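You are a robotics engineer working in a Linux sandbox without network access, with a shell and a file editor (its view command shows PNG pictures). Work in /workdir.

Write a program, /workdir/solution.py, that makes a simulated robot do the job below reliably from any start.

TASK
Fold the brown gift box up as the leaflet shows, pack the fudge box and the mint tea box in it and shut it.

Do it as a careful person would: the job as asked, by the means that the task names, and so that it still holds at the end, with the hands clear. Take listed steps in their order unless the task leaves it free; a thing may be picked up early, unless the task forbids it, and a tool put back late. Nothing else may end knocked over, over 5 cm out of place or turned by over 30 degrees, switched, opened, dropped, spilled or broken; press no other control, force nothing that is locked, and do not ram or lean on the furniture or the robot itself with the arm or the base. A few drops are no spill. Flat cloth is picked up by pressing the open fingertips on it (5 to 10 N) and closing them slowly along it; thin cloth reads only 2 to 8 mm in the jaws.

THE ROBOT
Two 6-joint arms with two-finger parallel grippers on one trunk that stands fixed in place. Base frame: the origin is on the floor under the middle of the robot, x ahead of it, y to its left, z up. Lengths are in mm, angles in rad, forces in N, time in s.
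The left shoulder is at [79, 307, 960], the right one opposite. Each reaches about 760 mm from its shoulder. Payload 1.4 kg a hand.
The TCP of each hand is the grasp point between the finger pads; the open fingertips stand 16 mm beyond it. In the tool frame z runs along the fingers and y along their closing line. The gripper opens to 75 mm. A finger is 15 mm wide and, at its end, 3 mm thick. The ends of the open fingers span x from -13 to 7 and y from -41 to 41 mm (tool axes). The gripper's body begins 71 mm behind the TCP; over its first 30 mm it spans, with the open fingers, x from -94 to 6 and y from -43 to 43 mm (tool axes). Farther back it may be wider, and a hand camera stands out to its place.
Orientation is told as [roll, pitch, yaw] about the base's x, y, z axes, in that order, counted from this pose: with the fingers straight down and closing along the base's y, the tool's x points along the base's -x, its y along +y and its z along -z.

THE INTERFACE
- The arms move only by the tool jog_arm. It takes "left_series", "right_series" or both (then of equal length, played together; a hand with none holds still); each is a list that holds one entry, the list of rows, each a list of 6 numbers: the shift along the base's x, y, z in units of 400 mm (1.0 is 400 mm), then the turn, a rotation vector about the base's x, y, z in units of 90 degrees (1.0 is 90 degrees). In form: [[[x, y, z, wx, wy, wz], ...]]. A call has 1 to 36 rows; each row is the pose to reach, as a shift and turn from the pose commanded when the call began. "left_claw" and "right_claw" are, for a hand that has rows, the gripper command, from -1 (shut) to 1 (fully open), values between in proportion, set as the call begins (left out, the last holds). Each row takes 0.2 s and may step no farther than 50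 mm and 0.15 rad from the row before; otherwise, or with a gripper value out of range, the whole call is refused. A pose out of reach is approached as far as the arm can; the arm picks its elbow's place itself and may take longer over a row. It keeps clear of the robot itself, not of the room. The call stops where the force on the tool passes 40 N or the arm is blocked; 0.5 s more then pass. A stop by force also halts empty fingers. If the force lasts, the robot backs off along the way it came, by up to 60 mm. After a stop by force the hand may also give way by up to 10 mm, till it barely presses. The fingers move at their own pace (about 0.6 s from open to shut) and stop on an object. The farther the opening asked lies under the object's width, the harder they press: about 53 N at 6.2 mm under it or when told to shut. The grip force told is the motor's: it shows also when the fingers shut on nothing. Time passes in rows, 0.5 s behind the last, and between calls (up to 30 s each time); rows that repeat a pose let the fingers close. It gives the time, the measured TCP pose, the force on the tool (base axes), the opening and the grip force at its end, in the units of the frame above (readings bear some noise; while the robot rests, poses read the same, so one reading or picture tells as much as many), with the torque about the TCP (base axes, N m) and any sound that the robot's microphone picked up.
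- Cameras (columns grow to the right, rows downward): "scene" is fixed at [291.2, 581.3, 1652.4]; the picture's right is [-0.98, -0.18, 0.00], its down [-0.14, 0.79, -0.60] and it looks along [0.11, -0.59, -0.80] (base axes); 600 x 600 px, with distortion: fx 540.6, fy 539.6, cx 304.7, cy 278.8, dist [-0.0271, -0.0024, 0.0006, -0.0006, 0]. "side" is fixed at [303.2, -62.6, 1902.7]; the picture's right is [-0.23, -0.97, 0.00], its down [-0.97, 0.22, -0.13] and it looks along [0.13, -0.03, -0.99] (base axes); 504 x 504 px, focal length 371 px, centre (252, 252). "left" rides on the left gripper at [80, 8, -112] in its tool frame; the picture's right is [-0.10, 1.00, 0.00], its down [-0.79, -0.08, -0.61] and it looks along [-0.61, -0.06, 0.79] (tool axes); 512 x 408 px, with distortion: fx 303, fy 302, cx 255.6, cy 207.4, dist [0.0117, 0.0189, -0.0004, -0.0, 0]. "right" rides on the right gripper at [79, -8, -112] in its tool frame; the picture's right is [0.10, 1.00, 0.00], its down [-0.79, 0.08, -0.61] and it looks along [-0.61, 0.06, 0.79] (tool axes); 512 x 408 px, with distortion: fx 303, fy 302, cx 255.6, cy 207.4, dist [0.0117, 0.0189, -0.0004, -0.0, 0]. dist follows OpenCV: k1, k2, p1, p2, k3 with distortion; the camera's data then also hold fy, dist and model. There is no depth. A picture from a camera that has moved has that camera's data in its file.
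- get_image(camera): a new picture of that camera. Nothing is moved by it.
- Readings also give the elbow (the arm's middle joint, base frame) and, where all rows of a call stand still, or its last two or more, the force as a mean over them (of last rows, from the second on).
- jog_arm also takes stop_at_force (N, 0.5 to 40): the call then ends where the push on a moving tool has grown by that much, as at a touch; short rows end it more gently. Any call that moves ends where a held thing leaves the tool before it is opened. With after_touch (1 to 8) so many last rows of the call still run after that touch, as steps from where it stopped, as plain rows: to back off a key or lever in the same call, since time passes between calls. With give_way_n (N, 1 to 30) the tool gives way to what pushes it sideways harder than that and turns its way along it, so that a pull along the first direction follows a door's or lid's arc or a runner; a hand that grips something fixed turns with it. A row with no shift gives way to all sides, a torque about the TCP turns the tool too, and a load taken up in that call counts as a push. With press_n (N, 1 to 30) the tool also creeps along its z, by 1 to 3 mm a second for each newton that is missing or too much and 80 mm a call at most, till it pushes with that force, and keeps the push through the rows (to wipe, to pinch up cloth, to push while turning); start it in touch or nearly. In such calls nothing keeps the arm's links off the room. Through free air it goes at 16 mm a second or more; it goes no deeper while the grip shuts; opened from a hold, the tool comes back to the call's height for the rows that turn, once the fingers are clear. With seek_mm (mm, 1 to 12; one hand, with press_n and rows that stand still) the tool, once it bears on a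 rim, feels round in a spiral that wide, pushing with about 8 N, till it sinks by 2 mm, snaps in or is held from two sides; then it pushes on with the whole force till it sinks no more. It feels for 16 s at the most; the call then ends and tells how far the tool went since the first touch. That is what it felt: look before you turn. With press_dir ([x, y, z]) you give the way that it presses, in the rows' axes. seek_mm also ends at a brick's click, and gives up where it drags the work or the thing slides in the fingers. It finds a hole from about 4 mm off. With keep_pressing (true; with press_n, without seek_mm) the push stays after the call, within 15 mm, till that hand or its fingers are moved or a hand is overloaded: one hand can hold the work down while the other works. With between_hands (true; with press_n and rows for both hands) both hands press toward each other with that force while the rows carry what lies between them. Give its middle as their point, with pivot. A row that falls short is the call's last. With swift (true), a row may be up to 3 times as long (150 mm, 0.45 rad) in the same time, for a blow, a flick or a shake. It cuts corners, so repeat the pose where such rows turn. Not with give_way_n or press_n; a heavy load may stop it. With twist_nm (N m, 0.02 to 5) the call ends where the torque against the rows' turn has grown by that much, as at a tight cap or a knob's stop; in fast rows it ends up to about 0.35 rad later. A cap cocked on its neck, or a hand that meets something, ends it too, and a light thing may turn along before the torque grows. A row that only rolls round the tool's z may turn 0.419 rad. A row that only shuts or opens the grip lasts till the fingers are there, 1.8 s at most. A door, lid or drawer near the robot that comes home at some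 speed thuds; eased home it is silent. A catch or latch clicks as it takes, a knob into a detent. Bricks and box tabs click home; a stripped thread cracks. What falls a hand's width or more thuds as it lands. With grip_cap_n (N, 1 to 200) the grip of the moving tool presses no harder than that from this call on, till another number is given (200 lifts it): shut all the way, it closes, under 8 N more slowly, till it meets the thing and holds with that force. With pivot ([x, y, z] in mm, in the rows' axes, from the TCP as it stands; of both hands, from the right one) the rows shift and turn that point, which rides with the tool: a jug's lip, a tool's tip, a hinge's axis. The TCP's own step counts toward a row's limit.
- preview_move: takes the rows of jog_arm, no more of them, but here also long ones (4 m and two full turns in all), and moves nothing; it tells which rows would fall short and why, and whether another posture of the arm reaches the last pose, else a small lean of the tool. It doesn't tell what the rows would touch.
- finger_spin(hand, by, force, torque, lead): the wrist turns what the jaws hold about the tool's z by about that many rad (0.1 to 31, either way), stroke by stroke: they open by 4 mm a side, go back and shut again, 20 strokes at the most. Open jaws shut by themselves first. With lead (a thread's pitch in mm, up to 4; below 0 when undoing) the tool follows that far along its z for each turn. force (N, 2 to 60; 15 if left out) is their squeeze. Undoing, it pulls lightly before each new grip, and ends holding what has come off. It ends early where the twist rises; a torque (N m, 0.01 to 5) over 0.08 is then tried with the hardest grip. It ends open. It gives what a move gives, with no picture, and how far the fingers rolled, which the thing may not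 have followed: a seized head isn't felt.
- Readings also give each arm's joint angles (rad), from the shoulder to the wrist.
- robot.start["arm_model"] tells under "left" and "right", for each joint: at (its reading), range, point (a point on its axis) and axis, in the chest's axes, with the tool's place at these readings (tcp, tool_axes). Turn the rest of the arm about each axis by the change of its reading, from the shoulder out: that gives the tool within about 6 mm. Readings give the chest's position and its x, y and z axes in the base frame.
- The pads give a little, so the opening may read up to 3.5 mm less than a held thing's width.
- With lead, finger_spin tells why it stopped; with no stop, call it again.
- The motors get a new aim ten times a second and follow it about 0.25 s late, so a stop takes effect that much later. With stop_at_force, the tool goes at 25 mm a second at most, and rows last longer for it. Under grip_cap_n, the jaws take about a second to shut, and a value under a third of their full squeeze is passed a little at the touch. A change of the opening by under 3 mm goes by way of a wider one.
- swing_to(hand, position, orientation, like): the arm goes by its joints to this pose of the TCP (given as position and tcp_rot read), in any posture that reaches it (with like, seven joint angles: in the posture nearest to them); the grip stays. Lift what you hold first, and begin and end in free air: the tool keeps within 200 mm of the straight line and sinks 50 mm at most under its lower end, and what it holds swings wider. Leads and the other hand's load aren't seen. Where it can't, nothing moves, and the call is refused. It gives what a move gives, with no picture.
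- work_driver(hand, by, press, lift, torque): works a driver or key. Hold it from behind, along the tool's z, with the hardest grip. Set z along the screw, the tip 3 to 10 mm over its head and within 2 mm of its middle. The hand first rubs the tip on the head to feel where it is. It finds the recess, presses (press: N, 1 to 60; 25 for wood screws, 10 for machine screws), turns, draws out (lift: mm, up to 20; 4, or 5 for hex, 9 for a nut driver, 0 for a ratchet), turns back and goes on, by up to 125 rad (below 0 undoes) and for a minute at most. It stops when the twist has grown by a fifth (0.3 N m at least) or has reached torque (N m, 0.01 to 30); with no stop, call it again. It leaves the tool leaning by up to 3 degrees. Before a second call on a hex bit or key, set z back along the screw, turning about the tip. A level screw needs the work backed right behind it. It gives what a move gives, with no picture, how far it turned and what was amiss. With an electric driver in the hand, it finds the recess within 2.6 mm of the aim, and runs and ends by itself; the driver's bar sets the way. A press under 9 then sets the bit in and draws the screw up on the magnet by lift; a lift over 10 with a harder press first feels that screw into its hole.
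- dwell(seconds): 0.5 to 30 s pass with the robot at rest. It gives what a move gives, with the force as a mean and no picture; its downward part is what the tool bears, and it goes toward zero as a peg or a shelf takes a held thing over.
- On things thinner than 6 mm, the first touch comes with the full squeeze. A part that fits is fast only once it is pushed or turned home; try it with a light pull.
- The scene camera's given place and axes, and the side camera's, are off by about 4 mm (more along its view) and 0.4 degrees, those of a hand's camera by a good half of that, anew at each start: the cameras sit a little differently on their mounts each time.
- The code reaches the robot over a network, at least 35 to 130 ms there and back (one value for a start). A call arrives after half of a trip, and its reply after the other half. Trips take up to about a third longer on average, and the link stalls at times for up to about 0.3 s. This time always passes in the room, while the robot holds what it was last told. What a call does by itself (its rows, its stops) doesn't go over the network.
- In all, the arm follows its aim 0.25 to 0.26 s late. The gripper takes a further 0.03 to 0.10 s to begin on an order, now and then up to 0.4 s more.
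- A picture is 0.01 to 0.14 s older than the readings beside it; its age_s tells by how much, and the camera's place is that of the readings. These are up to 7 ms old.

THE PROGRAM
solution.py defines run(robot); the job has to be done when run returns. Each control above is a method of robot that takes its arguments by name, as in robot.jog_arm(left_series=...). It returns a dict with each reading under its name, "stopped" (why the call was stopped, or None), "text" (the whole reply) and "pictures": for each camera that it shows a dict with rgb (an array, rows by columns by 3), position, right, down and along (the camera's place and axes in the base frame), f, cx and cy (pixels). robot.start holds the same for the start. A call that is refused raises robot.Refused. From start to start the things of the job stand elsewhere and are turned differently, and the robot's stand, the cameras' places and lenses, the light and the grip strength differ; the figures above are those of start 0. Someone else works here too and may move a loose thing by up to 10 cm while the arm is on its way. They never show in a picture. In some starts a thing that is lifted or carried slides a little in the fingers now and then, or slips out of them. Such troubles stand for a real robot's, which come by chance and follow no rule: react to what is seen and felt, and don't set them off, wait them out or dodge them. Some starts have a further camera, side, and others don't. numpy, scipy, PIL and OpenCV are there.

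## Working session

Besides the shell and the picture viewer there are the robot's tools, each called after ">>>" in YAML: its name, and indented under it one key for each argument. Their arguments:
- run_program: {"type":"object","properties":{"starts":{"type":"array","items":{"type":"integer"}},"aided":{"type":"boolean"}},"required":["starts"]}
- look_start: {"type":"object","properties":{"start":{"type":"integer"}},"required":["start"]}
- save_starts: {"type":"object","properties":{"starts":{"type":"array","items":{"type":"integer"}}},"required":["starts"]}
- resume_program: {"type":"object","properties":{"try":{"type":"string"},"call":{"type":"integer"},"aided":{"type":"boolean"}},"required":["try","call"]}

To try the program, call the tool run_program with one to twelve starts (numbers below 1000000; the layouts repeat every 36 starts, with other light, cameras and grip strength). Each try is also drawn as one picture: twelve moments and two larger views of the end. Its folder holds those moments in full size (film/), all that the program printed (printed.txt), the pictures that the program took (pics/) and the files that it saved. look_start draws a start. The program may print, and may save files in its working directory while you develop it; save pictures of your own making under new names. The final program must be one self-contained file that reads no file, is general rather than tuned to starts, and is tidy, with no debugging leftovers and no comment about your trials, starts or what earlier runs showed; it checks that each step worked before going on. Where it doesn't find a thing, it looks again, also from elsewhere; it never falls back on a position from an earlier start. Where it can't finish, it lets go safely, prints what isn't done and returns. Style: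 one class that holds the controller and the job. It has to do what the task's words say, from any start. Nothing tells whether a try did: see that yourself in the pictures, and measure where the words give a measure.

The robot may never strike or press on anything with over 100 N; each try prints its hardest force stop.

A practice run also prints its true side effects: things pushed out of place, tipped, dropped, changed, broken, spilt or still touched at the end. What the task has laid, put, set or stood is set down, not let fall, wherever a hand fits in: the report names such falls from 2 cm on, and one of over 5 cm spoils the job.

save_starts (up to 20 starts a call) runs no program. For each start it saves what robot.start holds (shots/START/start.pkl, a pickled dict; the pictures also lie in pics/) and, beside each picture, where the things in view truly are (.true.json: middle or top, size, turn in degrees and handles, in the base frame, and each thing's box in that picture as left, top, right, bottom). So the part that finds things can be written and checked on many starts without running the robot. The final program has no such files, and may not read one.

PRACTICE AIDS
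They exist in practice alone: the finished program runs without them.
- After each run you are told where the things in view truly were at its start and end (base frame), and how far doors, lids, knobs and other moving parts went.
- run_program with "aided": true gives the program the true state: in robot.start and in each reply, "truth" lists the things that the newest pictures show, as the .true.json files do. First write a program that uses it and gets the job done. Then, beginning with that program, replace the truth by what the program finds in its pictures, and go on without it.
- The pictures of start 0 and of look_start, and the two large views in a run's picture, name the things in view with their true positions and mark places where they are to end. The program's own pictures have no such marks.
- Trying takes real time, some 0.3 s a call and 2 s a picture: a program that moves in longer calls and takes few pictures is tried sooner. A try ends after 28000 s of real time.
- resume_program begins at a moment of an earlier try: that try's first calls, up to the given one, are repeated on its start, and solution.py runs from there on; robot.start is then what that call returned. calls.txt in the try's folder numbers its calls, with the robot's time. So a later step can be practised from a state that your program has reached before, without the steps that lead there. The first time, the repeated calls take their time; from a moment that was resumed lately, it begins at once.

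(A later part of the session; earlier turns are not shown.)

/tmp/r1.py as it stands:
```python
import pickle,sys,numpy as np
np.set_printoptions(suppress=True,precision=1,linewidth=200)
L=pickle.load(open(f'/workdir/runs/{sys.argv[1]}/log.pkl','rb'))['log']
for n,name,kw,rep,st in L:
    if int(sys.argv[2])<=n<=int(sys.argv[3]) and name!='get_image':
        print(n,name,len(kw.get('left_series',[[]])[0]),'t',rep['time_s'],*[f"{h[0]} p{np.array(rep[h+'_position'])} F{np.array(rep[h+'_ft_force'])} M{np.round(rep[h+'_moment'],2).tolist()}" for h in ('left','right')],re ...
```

```bash
cd /workdir && python3 /tmp/r1.py 076_start5 52 58; python3 /tmp/r1.py 076_start5 70 76; echo; python3 /tmp/r1.py 076_start32 505 530; ls runs/076_start5/pics | head -100 | tr '\n' ' '; cat tools/show.py; cat tools/chk.py; cat /tmp/d.py
```

```text
53 jog_arm 14 t 71.5 l p[673.3 225.8 785.8] F[0.2 0.3 0.6] M[0.01, 0.0, -0.04] r p[ 382.4 -381.4  940.5] F[ 1.2 -1.   1.4] M[-0.01, 0.01, -0.02] 
54 jog_arm 21 t 74.8 l p[611.5 288.5 757.4] F[-2.6  1.   2.5] M[-0.02, -0.03, -0.02] r p[ 382.4 -381.5  940.2] F[ 0.3 -0.1  0.2] M[-0.01, -0.01, -0.04] stopped in row 14 (left hand): the force on the tool passed its limit at 40 N (the readings are from after the stop); the commanded pose is now the measured one
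55 jog_arm 8 t 77.0 l p[602.9 305.2 810.5] F[-0.9 -0.6 -1.6] M[0.03, -0.05, 0.06] r p[ 383.8 -382.2  942.4] F[ 0.9 -0.4  0.4] M[-0.01, 0.03, 0.03] 
56 jog_arm 12 t 80.2 l p[376.3 307.7 942.7] F[2.5 1.1 0.7] M[0.0, 0.0, 0.02] r p[ 382.5 -383.3  942.8] F[-0.4  0.8 -0.1] M[0.0, 0.01, -0.03] 
57 swing_to 0 t 81.0 l p[374.8 308.8 942.7] F[-0.2 -1.   0.2] M[0.01, 0.03, 0.0] r p[ 382.6 -383.3  942.9] F[ 0.3  0.1 -0.2] M[0.0, -0.06, -0.01] 
58 swing_to 0 t 81.8 l p[374.8 308.8 942.7] F[0.  0.9 0.5] M[-0.01, 0.0, 0.0] r p[ 382.6 -383.1  942.8] F[ 0.  -0.4 -0.3] M[-0.03, -0.03, 0.02] 
70 jog_arm 8 t 102.5 l p[375.4 309.7 945.3] F[2.3 0.9 0.2] M[-0.04, 0.0, 0.03] r p[ 449.3 -392.6  859.5] F[0.  0.6 2.5] M[-0.05, 0.05, 0.02] 
71 jog_arm 3 t 103.7 l p[375.3 309.7 945.2] F[2.3 0.4 0.1] M[-0.06, -0.03, 0.02] r p[ 447.6 -390.   822.8] F[ 0.8 -0.5  1.4] M[0.01, 0.03, -0.02] 
73 jog_arm 8 t 106.0 l p[375.  309.6 945.1] F[2.2 0.9 0.6] M[-0.07, -0.01, 0.0] r p[ 487.4 -365.3  775.2] F[-3.3  0.2  5. ] M[-0.12, -0.11, -0.01] 
74 jog_arm 5 t 107.7 l p[374.6 309.5 945. ] F[3.3 0.8 0.5] M[-0.04, 0.01, 0.03] r p[ 494.8 -369.1  775.7] F[0.9 0.  0.6] M[-0.01, -0.02, 0.02] 
75 jog_arm 3 t 109.0 l p[374.5 309.5 944.9] F[2.8 1.2 0.1] M[-0.03, -0.05, 0.02] r p[ 480.1 -362.9  790.2] F[ 0.6 -0.1 -0.9] M[0.01, -0.02, 0.01] 
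76 jog_arm 1 t 109.8 l p[375.9 309.1 941.8] F[-3.1  0.7 -1.4] M[-0.02, 0.01, -0.03] r p[ 478.2 -361.9  789.9] F[ 0.3  0.1 -1.5] M[-0.03, -0.02, 0.02] 

506 jog_arm 12 t 758.7 l p[616.3 340.2 778.2] F[ 0.2 -0.2 -0.3] M[0.03, 0.0, 0.01] r p[ 378.8 -349.7  940.2] F[-0.6  0.  -0.6] M[0.02, 0.01, 0.02] 
507 jog_arm 21 t 763.6 l p[517.  346.4 816.3] F[-0.7 -0.5 -2. ] M[0.0, -0.06, 0.05] r p[ 378.8 -349.7  940.3] F[-0.6  0.2 -0.1] M[0.0, 0.02, 0.02] 
508 jog_arm 12 t 766.9 l p[376.6 352.2 945.8] F[-0.3  0.7 -1.7] M[-0.03, -0.01, -0.01] r p[ 379.5 -340.7  942.8] F[ 1.6  0.3 -0.5] M[-0.02, 0.01, 0.04] 
513 jog_arm 13 t 775.5 l p[616.1 340.2 781.1] F[ 0.  -0.4 -0.3] M[0.0, -0.03, -0.04] r p[ 379.6 -340.4  943.1] F[ 1.8 -0.2 -0.6] M[-0.05, 0.03, 0.03] 
514 jog_arm 21 t 780.4 l p[518.1 345.3 815.8] F[ 0.1 -0.5 -1.4] M[0.01, -0.03, 0.01] r p[ 379.4 -340.4  943.6] F[ 0.9 -0.1  0.1] M[-0.03, 0.0, 0.04] 
515 jog_arm 13 t 783.6 l p[381.6 351.3 946. ] F[-1.5  0.4 -1.8] M[-0.02, -0.03, -0.02] r p[ 380.6 -340.4  943.5] F[ 0.2 -0.3  0.5] M[0.03, 0.0, 0.03] 
520 jog_arm 13 t 793.2 l p[617.1 339.7 779.8] F[ 0.  -0.2  0. ] M[-0.03, 0.01, -0.02] r p[ 380.3 -340.2  943.3] F[0.8 0.8 0.7] M[-0.03, 0.01, 0.04] 
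521 jog_arm 21 t 798.0 l p[517.3 346.  816.2] F[ 0.2 -0.9 -2.1] M[0.0, -0.03, -0.02] r p[ 380.2 -340.1  943.2] F[0.4 0.3 0.4] M[0.01, -0.02, 0.03] 
522 jog_arm 12 t 801.1 l p[381.6 353.1 944.6] F[-0.3  0.1 -1.3] M[-0.04, -0.02, 0.02] r p[ 380.1 -340.5  943.2] F[-0.2  0.9 -0.6] M[-0.02, -0.04, 0.0] 
527 jog_arm 13 t 810.1 l p[611.7 340.1 779.8] F[1.4 0.3 0.5] M[-0.02, -0.03, -0.03] r p[ 380.3 -340.5  943.4] F[-0.9 -1.   0.4] M[-0.04, -0.01, 0.04] 
528 jog_arm 21 t 812.6 l p[569.1 343.8 757.2] F[-1.5  0.5  0.1] M[0.01, -0.04, -0.01] r p[ 380.4 -340.6  943.4] F[0.  0.1 0.2] M[-0.03, 0.0, -0.01] stopped in row 10 (left hand): the force on the tool passed its limit at 40 N (the readings are from after the stop); the commanded pose is now the measured one
529 jog_arm 12 t 815.6 l p[512.3 343.4 815.1] F[-0.1 -0.5 -1.7] M[0.02, -0.04, -0.01] r p[ 380.3 -340.6  943.4] F[ 0.4 -0.4  0.6] M[-0.03, -0.01, 0.01] 
530 jog_arm 1 t 816.5 l p[510.3 347.  814.6] F[ 2.9  0.4 -0.9] M[0.0, 0.0, 0.01] r p[ 380.3 -340.6  943.3] F[ 0.4 -0.2 -0.6] M[0.02, -0.05, -0.03] 
000_left.json 000_left.png 000_right.json 000_right.png 000_scene.json 000_scene.png 000_side.json 000_side.png 002_left.json 002_left.png 003_right.json 003_right.png 004_scene.json 004_scene.png 005_side.json 005_side.png 008_left.json 008_left.png 009_right.json 009_right.png 011_left.json 011_left.png 012_right.json 012_right.png 015_left.json 015_left.png 016_right.json 016_right.png 018_left.json 018_left.png 019_right.json 019_right.png 022_left.json 022_left.png 023_right.json 023_right.png 025_left.json 025_left.png 026_right.json 026_right.png 029_left.json 029_left.png 030_right.json 030_right.png 032_left.json 032_left.png 033_right.json 033_right.png 036_left.json 036_left.png 037_right.json 037_right.png 039_left.json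 039_left.png 040_right.json 040_right.png 043_left.json 043_left.png 044_right.json 044_right.png 045_scene.json 045_scene.png 046_side.json 046_side.png 048_left.json 048_left.png 049_right.json 049_right.png 050_scene.json 050_scene.png 051_side.json 051_side.png 057_left.json 057_left.png 058_right.json 058_right.png 059_scene.json 059_scene.png 060_side.json 060_side.png 069_left.json 069_left.png 070_right.json 070_right.png 071_scene.json 071_scene.png 072_side.json 072_side.png 078_left.json 078_left.png 079_right.json 079_right.png 080_scene.json 080_scene.png 081_side.json 081_side.png 084_right.json 084_right.png 101_left.json 101_left.png """show.py RUN regex cols width [zoom] : logged pictures with the model drawn on"""
import sys,re; sys.path.insert(0,'/workdir/tools')
from chk import *
run=sys.argv[1]
if run=='last': run=sorted(glob.glob('/workdir/runs/*'))[-1].split('/')[-1]
L=loadlog(run); ims=[]; zoom=float(sys.argv[5]) if len(sys.argv)>5 else 1; ov=len(sys.argv)<7
E=[e for e in L['log'] if e[1]=='get_image']
for i,e in enumerate(E):
    if not re.search(sys.argv[2],f"{e[0]}_{e[2]['camera']}"): continue
    g,v=viewof(e); im=v.rgb[...,::-1].copy(); im=(255*(im/255.)**.8).astype(np.uint8); k=2
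    im=cv2.resize(im,None,fx=k,fy=k,interpolation=cv2.INTER_CUBIC)
    nxt=next((x for x in E[i+1:] if x[0]>e[0] and not all(y[1]=='get_image' for y in L['log'] if e[0]<=y[0]<=x[0])),None)
    if ov:
        for P in g.panels(level=3):
            q,d=g.project(v,P)
            if d.min()>10: cv2.polylines(im,[np.round((q*k+(k-1)/2)*8).astype(np.int32)],True,(255,255,0),1,cv2.LINE_AA,3)
    H,W=im.shape[:2]
    c=(g.project(v,v.tip if v.name in S.HANDS else vec(g.box[0],g.box[1],780))[0]*k); w=W/zoom; h=w*.8
    x0=int(np.clip(c[0]-w/2,0,W-w)); y0=int(np.clip(c[1]-h/2,0,max(H-h,0))); im=im[y0:y0+int(h),x0:x0+int(w)]
    if v.name in S.HANDS: im=im[::-1,::-1]
    im=cv2.resize(im,(800,640)); cv2.putText(im,f'{e[0]} {v.name}',(6,30),0,1,(255,255,0),2); ims.append(im)
sheet(ims,int(sys.argv[3]),int(sys.argv[4])); print(run,len(ims))
"""offline clearance checks and drawings"""
from dev import *
from scipy.spatial import cKDTree, ConvexHull
vec,tool,turn,cos,sin,unit=S.vec,S.tool,S.turn,S.cos,S.sin,S.unit
def hullpts(P,d=4):
    H=ConvexHull(P,qhull_options='QJ'); out=[]
    for t in H.simplices:
        a,b,c=P[t]; n=int(max(np.linalg.norm(b-a),np.linalg.norm(c-a),np.linalg.norm(c-b))/d)+1
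        i,j=np.meshgrid(np.arange(n+1),np.arange(n+1)); m=i+j<=n
        out.append(a+np.outer(i[m]/n,b-a)+np.outer(j[m]/n,c-a))
    return np.unique(np.round(np.vstack(out)/2)*2,axis=0)
F=S.FINGER
FS=[np.r_[F*(1,0,1),F][[0,1,2,k,6,7,8,9,k+7,13]] for k in (2,)]+[np.array([(x,y*t,z) for x,t,z in ((7,12,-40),(-42,12,-40),(-66,17,-57),(-94,22,-66),(-94,22,-87),(7,22,-87)) for y in (0,1)],float)]
FS[0]=np.array([(x,y*t,z) for x,t,z in ((7,3,0),(-8,3,0),(-42,12,-40),(7,12,-40)) for y in (0,1)],float)
FP=np.vstack([hullpts(f) for f in FS]); BODY=np.array([(x,y,z) for x in (-94,6) for y in (-43,43) for z in (-87,-112)],float); BP=hullpts(BODY,6)
def parts(g,hand,q,gap):
    tip,axes,_=g.true_pose(hand,q); _,_,axis,point=g.chain(hand,q); W=lambda P:tip+P@axes.T
    out={}
    for s,n in ((1,'f+'),(-1,'f-')):
        P=FP*(1,s,1)+(0,s*gap/2,0); far=P[:,2]<-14
        out[n]=(W(P[far]),0); out['tip'+n[1]]=(W(P[~far]),0)
    out['body']=(W(BP),0)
    wrist,cam=W(vec(-44,0,-125)),W(vec(80,0,-128))
    elbow=point[2]+55*unit(np.cross(point[3]-point[2],axis[2])*np.sign(axis[2]@np.cross(point[2]-point[1],point[3]-point[2])))
    for n,a,b,r in (('upper',point[1],point[2],42),('fore',elbow,point[3],36),('j4',point[3],point[4],36),('wrist',point[4],W(vec(-44,0,-140)),33),('stalk',wrist,cam,5),('cam',cam,cam,16),('j5',point[4]-40*axis[4],point[4]+42*axis[4],35)):
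        out[n]=(np.linspace(a,b,12),r)
    return out
def polypts(P,d=3):
    n=np.cross(P[1]-P[0],P[2]-P[0]); e1=unit(P[1]-P[0]); e2=unit(np.cross(n,e1)); Q=np.c_[(P-P[0])@e1,(P-P[0])@e2].astype(np.float32)
    G=np.array([(x,y) for x in np.arange(Q[:,0].min(),Q[:,0].max(),d) for y in np.arange(Q[:,1].min(),Q[:,1].max(),d) if cv2.pointPolygonTest(Q,(float(x),float(y)),False)>=0]).reshape(-1,2)
    return np.vstack([P[0]+np.outer(G[:,0],e1)+np.outer(G[:,1],e2),np.linspace(P,np.roll(P,-1,0),40).reshape(-1,3)])
def sh(n): return ''.join(w[0].upper() if w in S.HANDS else w[:2] for w in n.split())
LOC={}
def panelpts(g,angles):
    out={}
    for (n,pn),P in zip(S.PANELS.items(),g.panels(angles=angles)):
        O=np.c_[np.array(pn[3],float),np.zeros(len(P))]
        if n not in LOC: LOC[n]=polypts(O)
        A=np.linalg.lstsq(np.c_[O[:,:2],np.ones(len(O))],P,rcond=None)[0]
        out[n]=np.c_[LOC[n][:,:2],np.ones(len(LOC[n]))]@A
    return out
def trunk(X): return np.linalg.norm(np.clip(np.c_[X[:,0]-150,np.abs(X[:,2]-825)-15,np.abs(X[:,1])-450],0,None),axis=1).min()
FRAMES=[]
def check(g,tag,poses,angles=None,lim=6,qs=None,draw=True):
    """poses: hand -> (pose, gap)"""
    msg=[];P={};Q={}
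    for h,(pose,gap) in poses.items():
        q=qs[h] if qs else g.posture(h,*pose[:2])
        if q is None: msg.append(f'{h} UNREACHABLE'); continue
        L=g.arms[h].limits; m=np.degrees(np.minimum(q-L[:,0],L[:,1]-q)); msg.append(f'{h[0]} j{m.argmin()+1}:{m.min():.0f}')
        P[h]=parts(g,h,q,gap); Q[h]=(q,gap)
    pp={n:cKDTree(x) for n,x in panelpts(g,angles).items()}
    for h,ps in P.items():
        for n,(X,r) in ps.items():
            z=X[:,2].min()-r-740
            if z<lim and not (n[:3]=='tip' and z>-2.5): msg.append(f'{h[0]}.{n}/table {z:.0f}')
            for pn,T in pp.items():
                d=T.query(X,distance_upper_bound=r+lim+2)[0].min()-r-1.5
                if d<lim: msg.append(f'{h[0]}.{n}/{sh(pn)} {d:.0f}')
            d=trunk(X)-r
            if d<30 and n not in('upper',): msg.append(f'{h[0]}.{n}/trunk {d:.0f}')
    if len(P)==2:
        best=min((cKDTree(X).query(Y)[0].min()-r-s,n,m) for n,(X,r) in P['left'].items() for m,(Y,s) in P['right'].items())
        if best[0]<50: msg.append(f'ARMS {best[1]}/{best[2]} {best[0]:.0f}')
    print(tag,'|',', '.join(msg))
    if draw: FRAMES.append((tag,g.box.copy(),g.panels(angles=angles),P))
def render(frames=None,views=((-60,25),),w=400,cols=4,span=620,path='/workdir/v/a.png'):
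    ims=[]
    for tag,box,polys,P in frames or FRAMES:
        for az,el in views:
            d=turn('z',box[2]+az)@vec(cos(el),0,-sin(el)); r=unit(np.cross(d,(0,0,1))); up=np.cross(r,d); c=vec(box[0],box[1],830); k=w/span
            pr=lambda X:np.c_[(X-c)@r*k+w/2,w*.4-(X-c)@up*k]
            im=np.full((int(w*.75),w,3),235,np.uint8); items=[]
            for p in polys: items.append(((p.mean(0)-c)@d+(300 if p[:,2].max()<745 else 0),'p',p,None))
            for h,ps in P.items():
                for n,(X,rad) in ps.items():
                    if n in('upper',): continue
                    items.append(((X.mean(0)-c)@d,'s',X,(rad,(160,90,60) if h=='left' else (60,60,170))))
            for _,t,X,e in sorted(items,key=lambda x:-x[0]):
                ov=im.copy()
                if t=='p': q=pr(X).astype(np.int32); cv2.fillPoly(ov,[q],(120,170,210)); col=(40,70,110)
                else:
                    q=pr(X); col=e[1]
                    if e[0]: q=(q[:,None]+e[0]*k*np.c_[np.cos(np.arange(0,6.3,.4)),np.sin(np.arange(0,6.3,.4))]).reshape(-1,2)
                    q=cv2.convexHull(q.astype(np.int32)); cv2.fillPoly(ov,[q],tuple(x+60 for x in col))
                im=cv2.addWeighted(im,.35,ov,.65,0); cv2.polylines(im,[q],True,col,1,cv2.LINE_AA)
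            cv2.putText(im,tag,(4,14),0,.45,(0,0,0)); ims.append(im)
    sheet(ims,cols,path=path)

def watch(g,verbose=True,panels=True):
    """checks every call of a dry run: joint margins, trunk, other arm (aimed and commanded poses), panels"""
    play=g.play; gaps={h:g.gap(h) for h in S.HANDS}; g.calls=0; g.warn=[]
    def cmd(h,q,push): return q+push@g.true_pose(h,q)[2][:3]/S.STIFFNESS
    def thin(ps): return {n:(X if r else X[::4],r) for n,(X,r) in ps.items()}
    def p2(paths,gp=None,**o):
        gaps.update(gp or {}); n=len(next(iter(paths.values()))); worst={}; hit={}
        pp={k:cKDTree(x) for k,x in panelpts(g,None).items()} if panels else {}
        def note(k,d,w):
            if d<worst.get(k,(1e9,))[0]: worst[k]=(d,w)
        for i in sorted({*range(0,n,2),n-1}):
            st={h:paths[h][i] if h in paths else (g.arms[h].aim,g.arms[h].push) for h in S.HANDS}
            for kind in ('aim','cmd'):
                if kind=='cmd' and not any(np.any(p) for _,p in st.values()): continue
                Q={h:q if kind=='aim' else cmd(h,q,p) for h,(q,p) in st.items()}; P={h:thin(parts(g,h,Q[h],gaps[h])) for h in Q}
                for h in paths:
                    L=g.arms[h].limits; m=np.degrees(np.minimum(Q[h]-L[:,0],L[:,1]-Q[h])); note('joint',m.min(),f'{h[0]}{m.argmin()+1}')
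                    for nm,(X,r) in P[h].items():
                        if nm!='upper': note('trunk',trunk(X)-r,f'{h[0]}.{nm}/{kind}')
                        if kind=='aim':
                            if nm[:3]!='tip': note('table',X[:,2].min()-r-740,f'{h[0]}.{nm}')
                            for pn,T in pp.items():
                                d=T.query(X,distance_upper_bound=r+8)[0].min()-r-1.5
                                if d<3 and nm[:3]!='tip': hit[f'{h[0]}.{nm}/{sh(pn)}']=1
                A={h:(np.vstack([X for X,r in P[h].values()]),np.concatenate([[r]*len(X) for X,r in P[h].values()]),sum([[k]*len(X) for k,(X,r) in P[h].items()],[])) for h in P}
                from scipy.spatial.distance import cdist
                D=cdist(A['left'][0],A['right'][0])-A['left'][1][:,None]-A['right'][1]; a,b=np.unravel_index(D.argmin(),D.shape); note('arms',D[a,b],f"{A['left'][2][a]}/{A['right'][2][b]}/{kind}")
        play(paths,gp,**o); g.calls+=1
        lim=dict(joint=8,trunk=32,table=4,arms=30); msg=[f'{k} {d:.0f} {w}' for k,(d,w) in worst.items() if d<lim[k]]+list(hit)
        if msg:
            fr=sys._getframe(1); names=[]
            while fr and len(names)<3:
                if fr.f_code.co_name not in('move','swing','<module>'): names.append(fr.f_code.co_name)
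                fr=fr.f_back
            g.warn.append(msg)
            if verbose: print(f'call {g.calls}','<'.join(names[:2]),':',', '.join(msg))
    g.play=p2; g.measure=lambda *a,**k:1.0
    def frame(tag,angles=None): FRAMES.append((tag,g.box.copy(),g.panels(angles=angles),{h:parts(g,h,g.arms[h].aim,gaps[h]) for h in S.HANDS}))
    g.frame=frame; return g
def drawparts(g,v,im,hands=S.HANDS,k=1):
    for h in hands:
        for n,(X,r) in parts(g,h,g.joints(h),g.gap(h)).items():
            q,d=g.project(v,X)
            if d.min()<30: continue
            if r: q=(q[:,None]+(r*v.focal[0]/d)[:,None,None]*np.c_[np.cos(np.arange(0,6.3,.3)),np.sin(np.arange(0,6.3,.3))]).reshape(-1,2)
            cv2.polylines(im,[cv2.convexHull((q*k).astype(np.int32))],True,(0,255,255),1,cv2.LINE_AA)
    return im

from scipy.spatial.distance import cdist
def cloud(g,h,pose,gap,cmd=False,q=None):
    q=g.posture(h,*pose[:2]) if q is None else q
    if q is None: return None
    if cmd: q=q+pose[2]@g.true_pose(h,q)[2][:3]/S.STIFFNESS
    L=g.arms[h].limits; ps={n:(X if r else X[::6],r) for n,(X,r) in parts(g,h,q,gap).items() if n!='upper'}
    return types.SimpleNamespace(q=q,X=np.vstack([X for X,r in ps.values()]),r=np.concatenate([[r]*len(X) for X,r in ps.values()]),n=np.array(sum([[k]*len(X) for k,(X,r) in ps.items()],[])),margin=np.degrees(np.minimum(q-L[:,0],L[:,1]-q)).min())
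def apart(a,b): return (cdist(a.X,b.X)-a.r[:,None]-b.r).min()
def ctrunk(a): return (np.linalg.norm(np.clip(np.c_[a.X[:,0]-150,np.abs(a.X[:,2]-825)-15,np.abs(a.X[:,1])-450],0,None),axis=1)-a.r).min()
def ctable(a): m=~np.char.startswith(a.n,'tip'); return (a.X[m,2]-a.r[m]).min()-740
def cpanel(a,T,skiptip=False):
    m=~np.char.startswith(a.n,'tip') if skiptip else slice(None); return (T.query(a.X[m])[0]-a.r[m]).min()-1.5
import sys; sys.path.insert(0,'/workdir/tools')
from chk import *
def setup(box,angles={},verbose=True):
    g=watch(dry(14),verbose); g.box=vec(*box); g.angles.update(angles)
    g.gap=lambda h:67.; g.mark=g.say=g.snap=lambda *a:None
    g.hover(S.PARK); g.trace=lambda t:g.frame(str(t)); return g
def go(g,name):
    exec(open(f'/workdir/exp/{name}.py').read(),S.__dict__)
    try: S.experiment(g)
    except Exception as e: import traceback; print(traceback.format_exc()[-500:])
    print('frames',len(FRAMES),'secs',g.robot.rows*.2)
if __name__=='__main__':
    g=setup((353,30,23),{'front wall':20,'back wall':14}); go(g,sys.argv[1])
```

```bash
cd /workdir && python3 tools/show.py 076_start5 '^(51_|50_|72_|82_|83_|84_|85_|86_|87_|196_)' 3 520; cat tools/dev.py | head -60
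```

```text
076_start5 6
"""offline helpers: load the class from src, fake robots"""
import sys,glob,pickle,types,numpy as np,cv2
sys.path.insert(0,'/workdir/tools')
from common import truth,boxpose,start
np.set_printoptions(suppress=True,precision=1,linewidth=200)
def source(): return ''.join(open(f).read() for f in sorted(glob.glob('/workdir/src/[a-y]_*.py')))
S=types.ModuleType('sol'); exec(compile(source(),'sol','exec'),S.__dict__)
class Still:
    def __init__(s,st): s.start=st
    def get_image(s,camera): return {'pictures':{camera:s.start['pictures'][camera]}}
def sheet(ims,cols,w=None,path='/workdir/v/a.png'):
    w=w or ims[0].shape[1]; h=int(w*ims[0].shape[0]/ims[0].shape[1])
    ims=[cv2.resize(i if i.ndim==3 else cv2.cvtColor(i,cv2.COLOR_GRAY2BGR),(w,h),interpolation=cv2.INTER_AREA) for i in ims]
    while len(ims)%cols: ims.append(ims[0]*0)
    cv2.imwrite(path,np.vstack([np.hstack(ims[i:i+cols]) for i in range(0,len(ims),cols)]))
def cardim(v,rgb):
    im=rgb[...,::-1].astype(float)*.6; im[...,2]+=np.clip(v.card,0,1)*90; im[...,0]+=np.clip(-v.card,0,1)*90; im[~v.clear]+=(0,60,0)
    return im.clip(0,255).astype(np.uint8)
class Dry:
    """a robot that goes exactly where the program aims"""
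    def __init__(s,st): s.start=st; s.job=None; s.rows=0
    def jog_arm(s,**kw):
        g=s.job; r=dict(g.reading); r['stopped']=None; r['text']=''; s.rows+=len(kw['left_series'][0])+2.5
        for h in S.HANDS:
            q=np.zeros(7); q[S.JOINTS]=g.arms[h].aim+g.arms[h].lag; r[h+'_joint angles']=q
            if h+'_claw' in kw: r[h+'_finger_gap']=(kw[h+'_claw']+1)*37.5
        return r
    def dwell(s,seconds): s.rows+=seconds*5; return s.job.reading
def dry(s=0):
    r=Dry(start(s)); g=S.GiftBoxPacker(r); r.job=g; return g
def rundir(p): return sorted(glob.glob(f'/workdir/runs/{p}*'))[0]
def loadlog(p):
    d=rundir(p); L=pickle.load(open(d+'/log.pkl','rb'))
    fs=sorted((f for f in glob.glob(d+'/pics/*.png') if '/000_' not in f),key=lambda f:int(f.split('/')[-1].split('_')[0]))
    ent=[e for e in L['log'] if e[1]=='get_image']; fs=fs[len(fs)-len(ent):]
    for e,f in zip(ent,fs):
        assert e[2]['camera'] in f.split('/')[-1]; e[3]['file']=f
    return L
def withrgb(e):
    rep=dict(e[3]); n=e[2]['camera']; rep['pictures']={n:dict(rep['pictures'][n],rgb=cv2.imread(rep['file'])[...,::-1].copy())}; return rep
class Replay:
    def __init__(s,p):
        s.L=loadlog(p); s.i=0; s.start=start(int(rundir(p).split('start')[-1].split('_')[0])); s.rgb={}
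    def __getattr__(s,name):
        def call(**kw):
            e=s.L['log'][s.i]; s.i+=1; assert e[1]==name,(e[1],name)
            if name!='get_image': return e[3]
            rep=withrgb(e); s.rgb[kw['camera']]=rep['pictures'][kw['camera']]['rgb']; return rep
        return call
def revive(state,rep=None):
    g=S.GiftBoxPacker.__new__(S.GiftBoxPacker); g.__dict__.update(pickle.loads(state))
    if rep: g.robot=types.SimpleNamespace(get_image=lambda camera:rep)
    return g
def viewof(e):
    rep=withrgb(e); g=revive(e[4],rep); v=g.look(e[2]['camera']); v.rgb=rep['pictures'][v.name]['rgb']; v.n=e[0]; return g,v
def overlay(g,v,polys,im=None,col=(255,255,0)):
    im=v.rgb[...,::-1].copy() if im is None else im
    for P in polys:
        q,d=g.project(v,P)
        if d.min()>10: cv2.polylines(im,[np.round(q*8).astype(np.int32)],True,col,1,cv2.LINE_AA,3)
```

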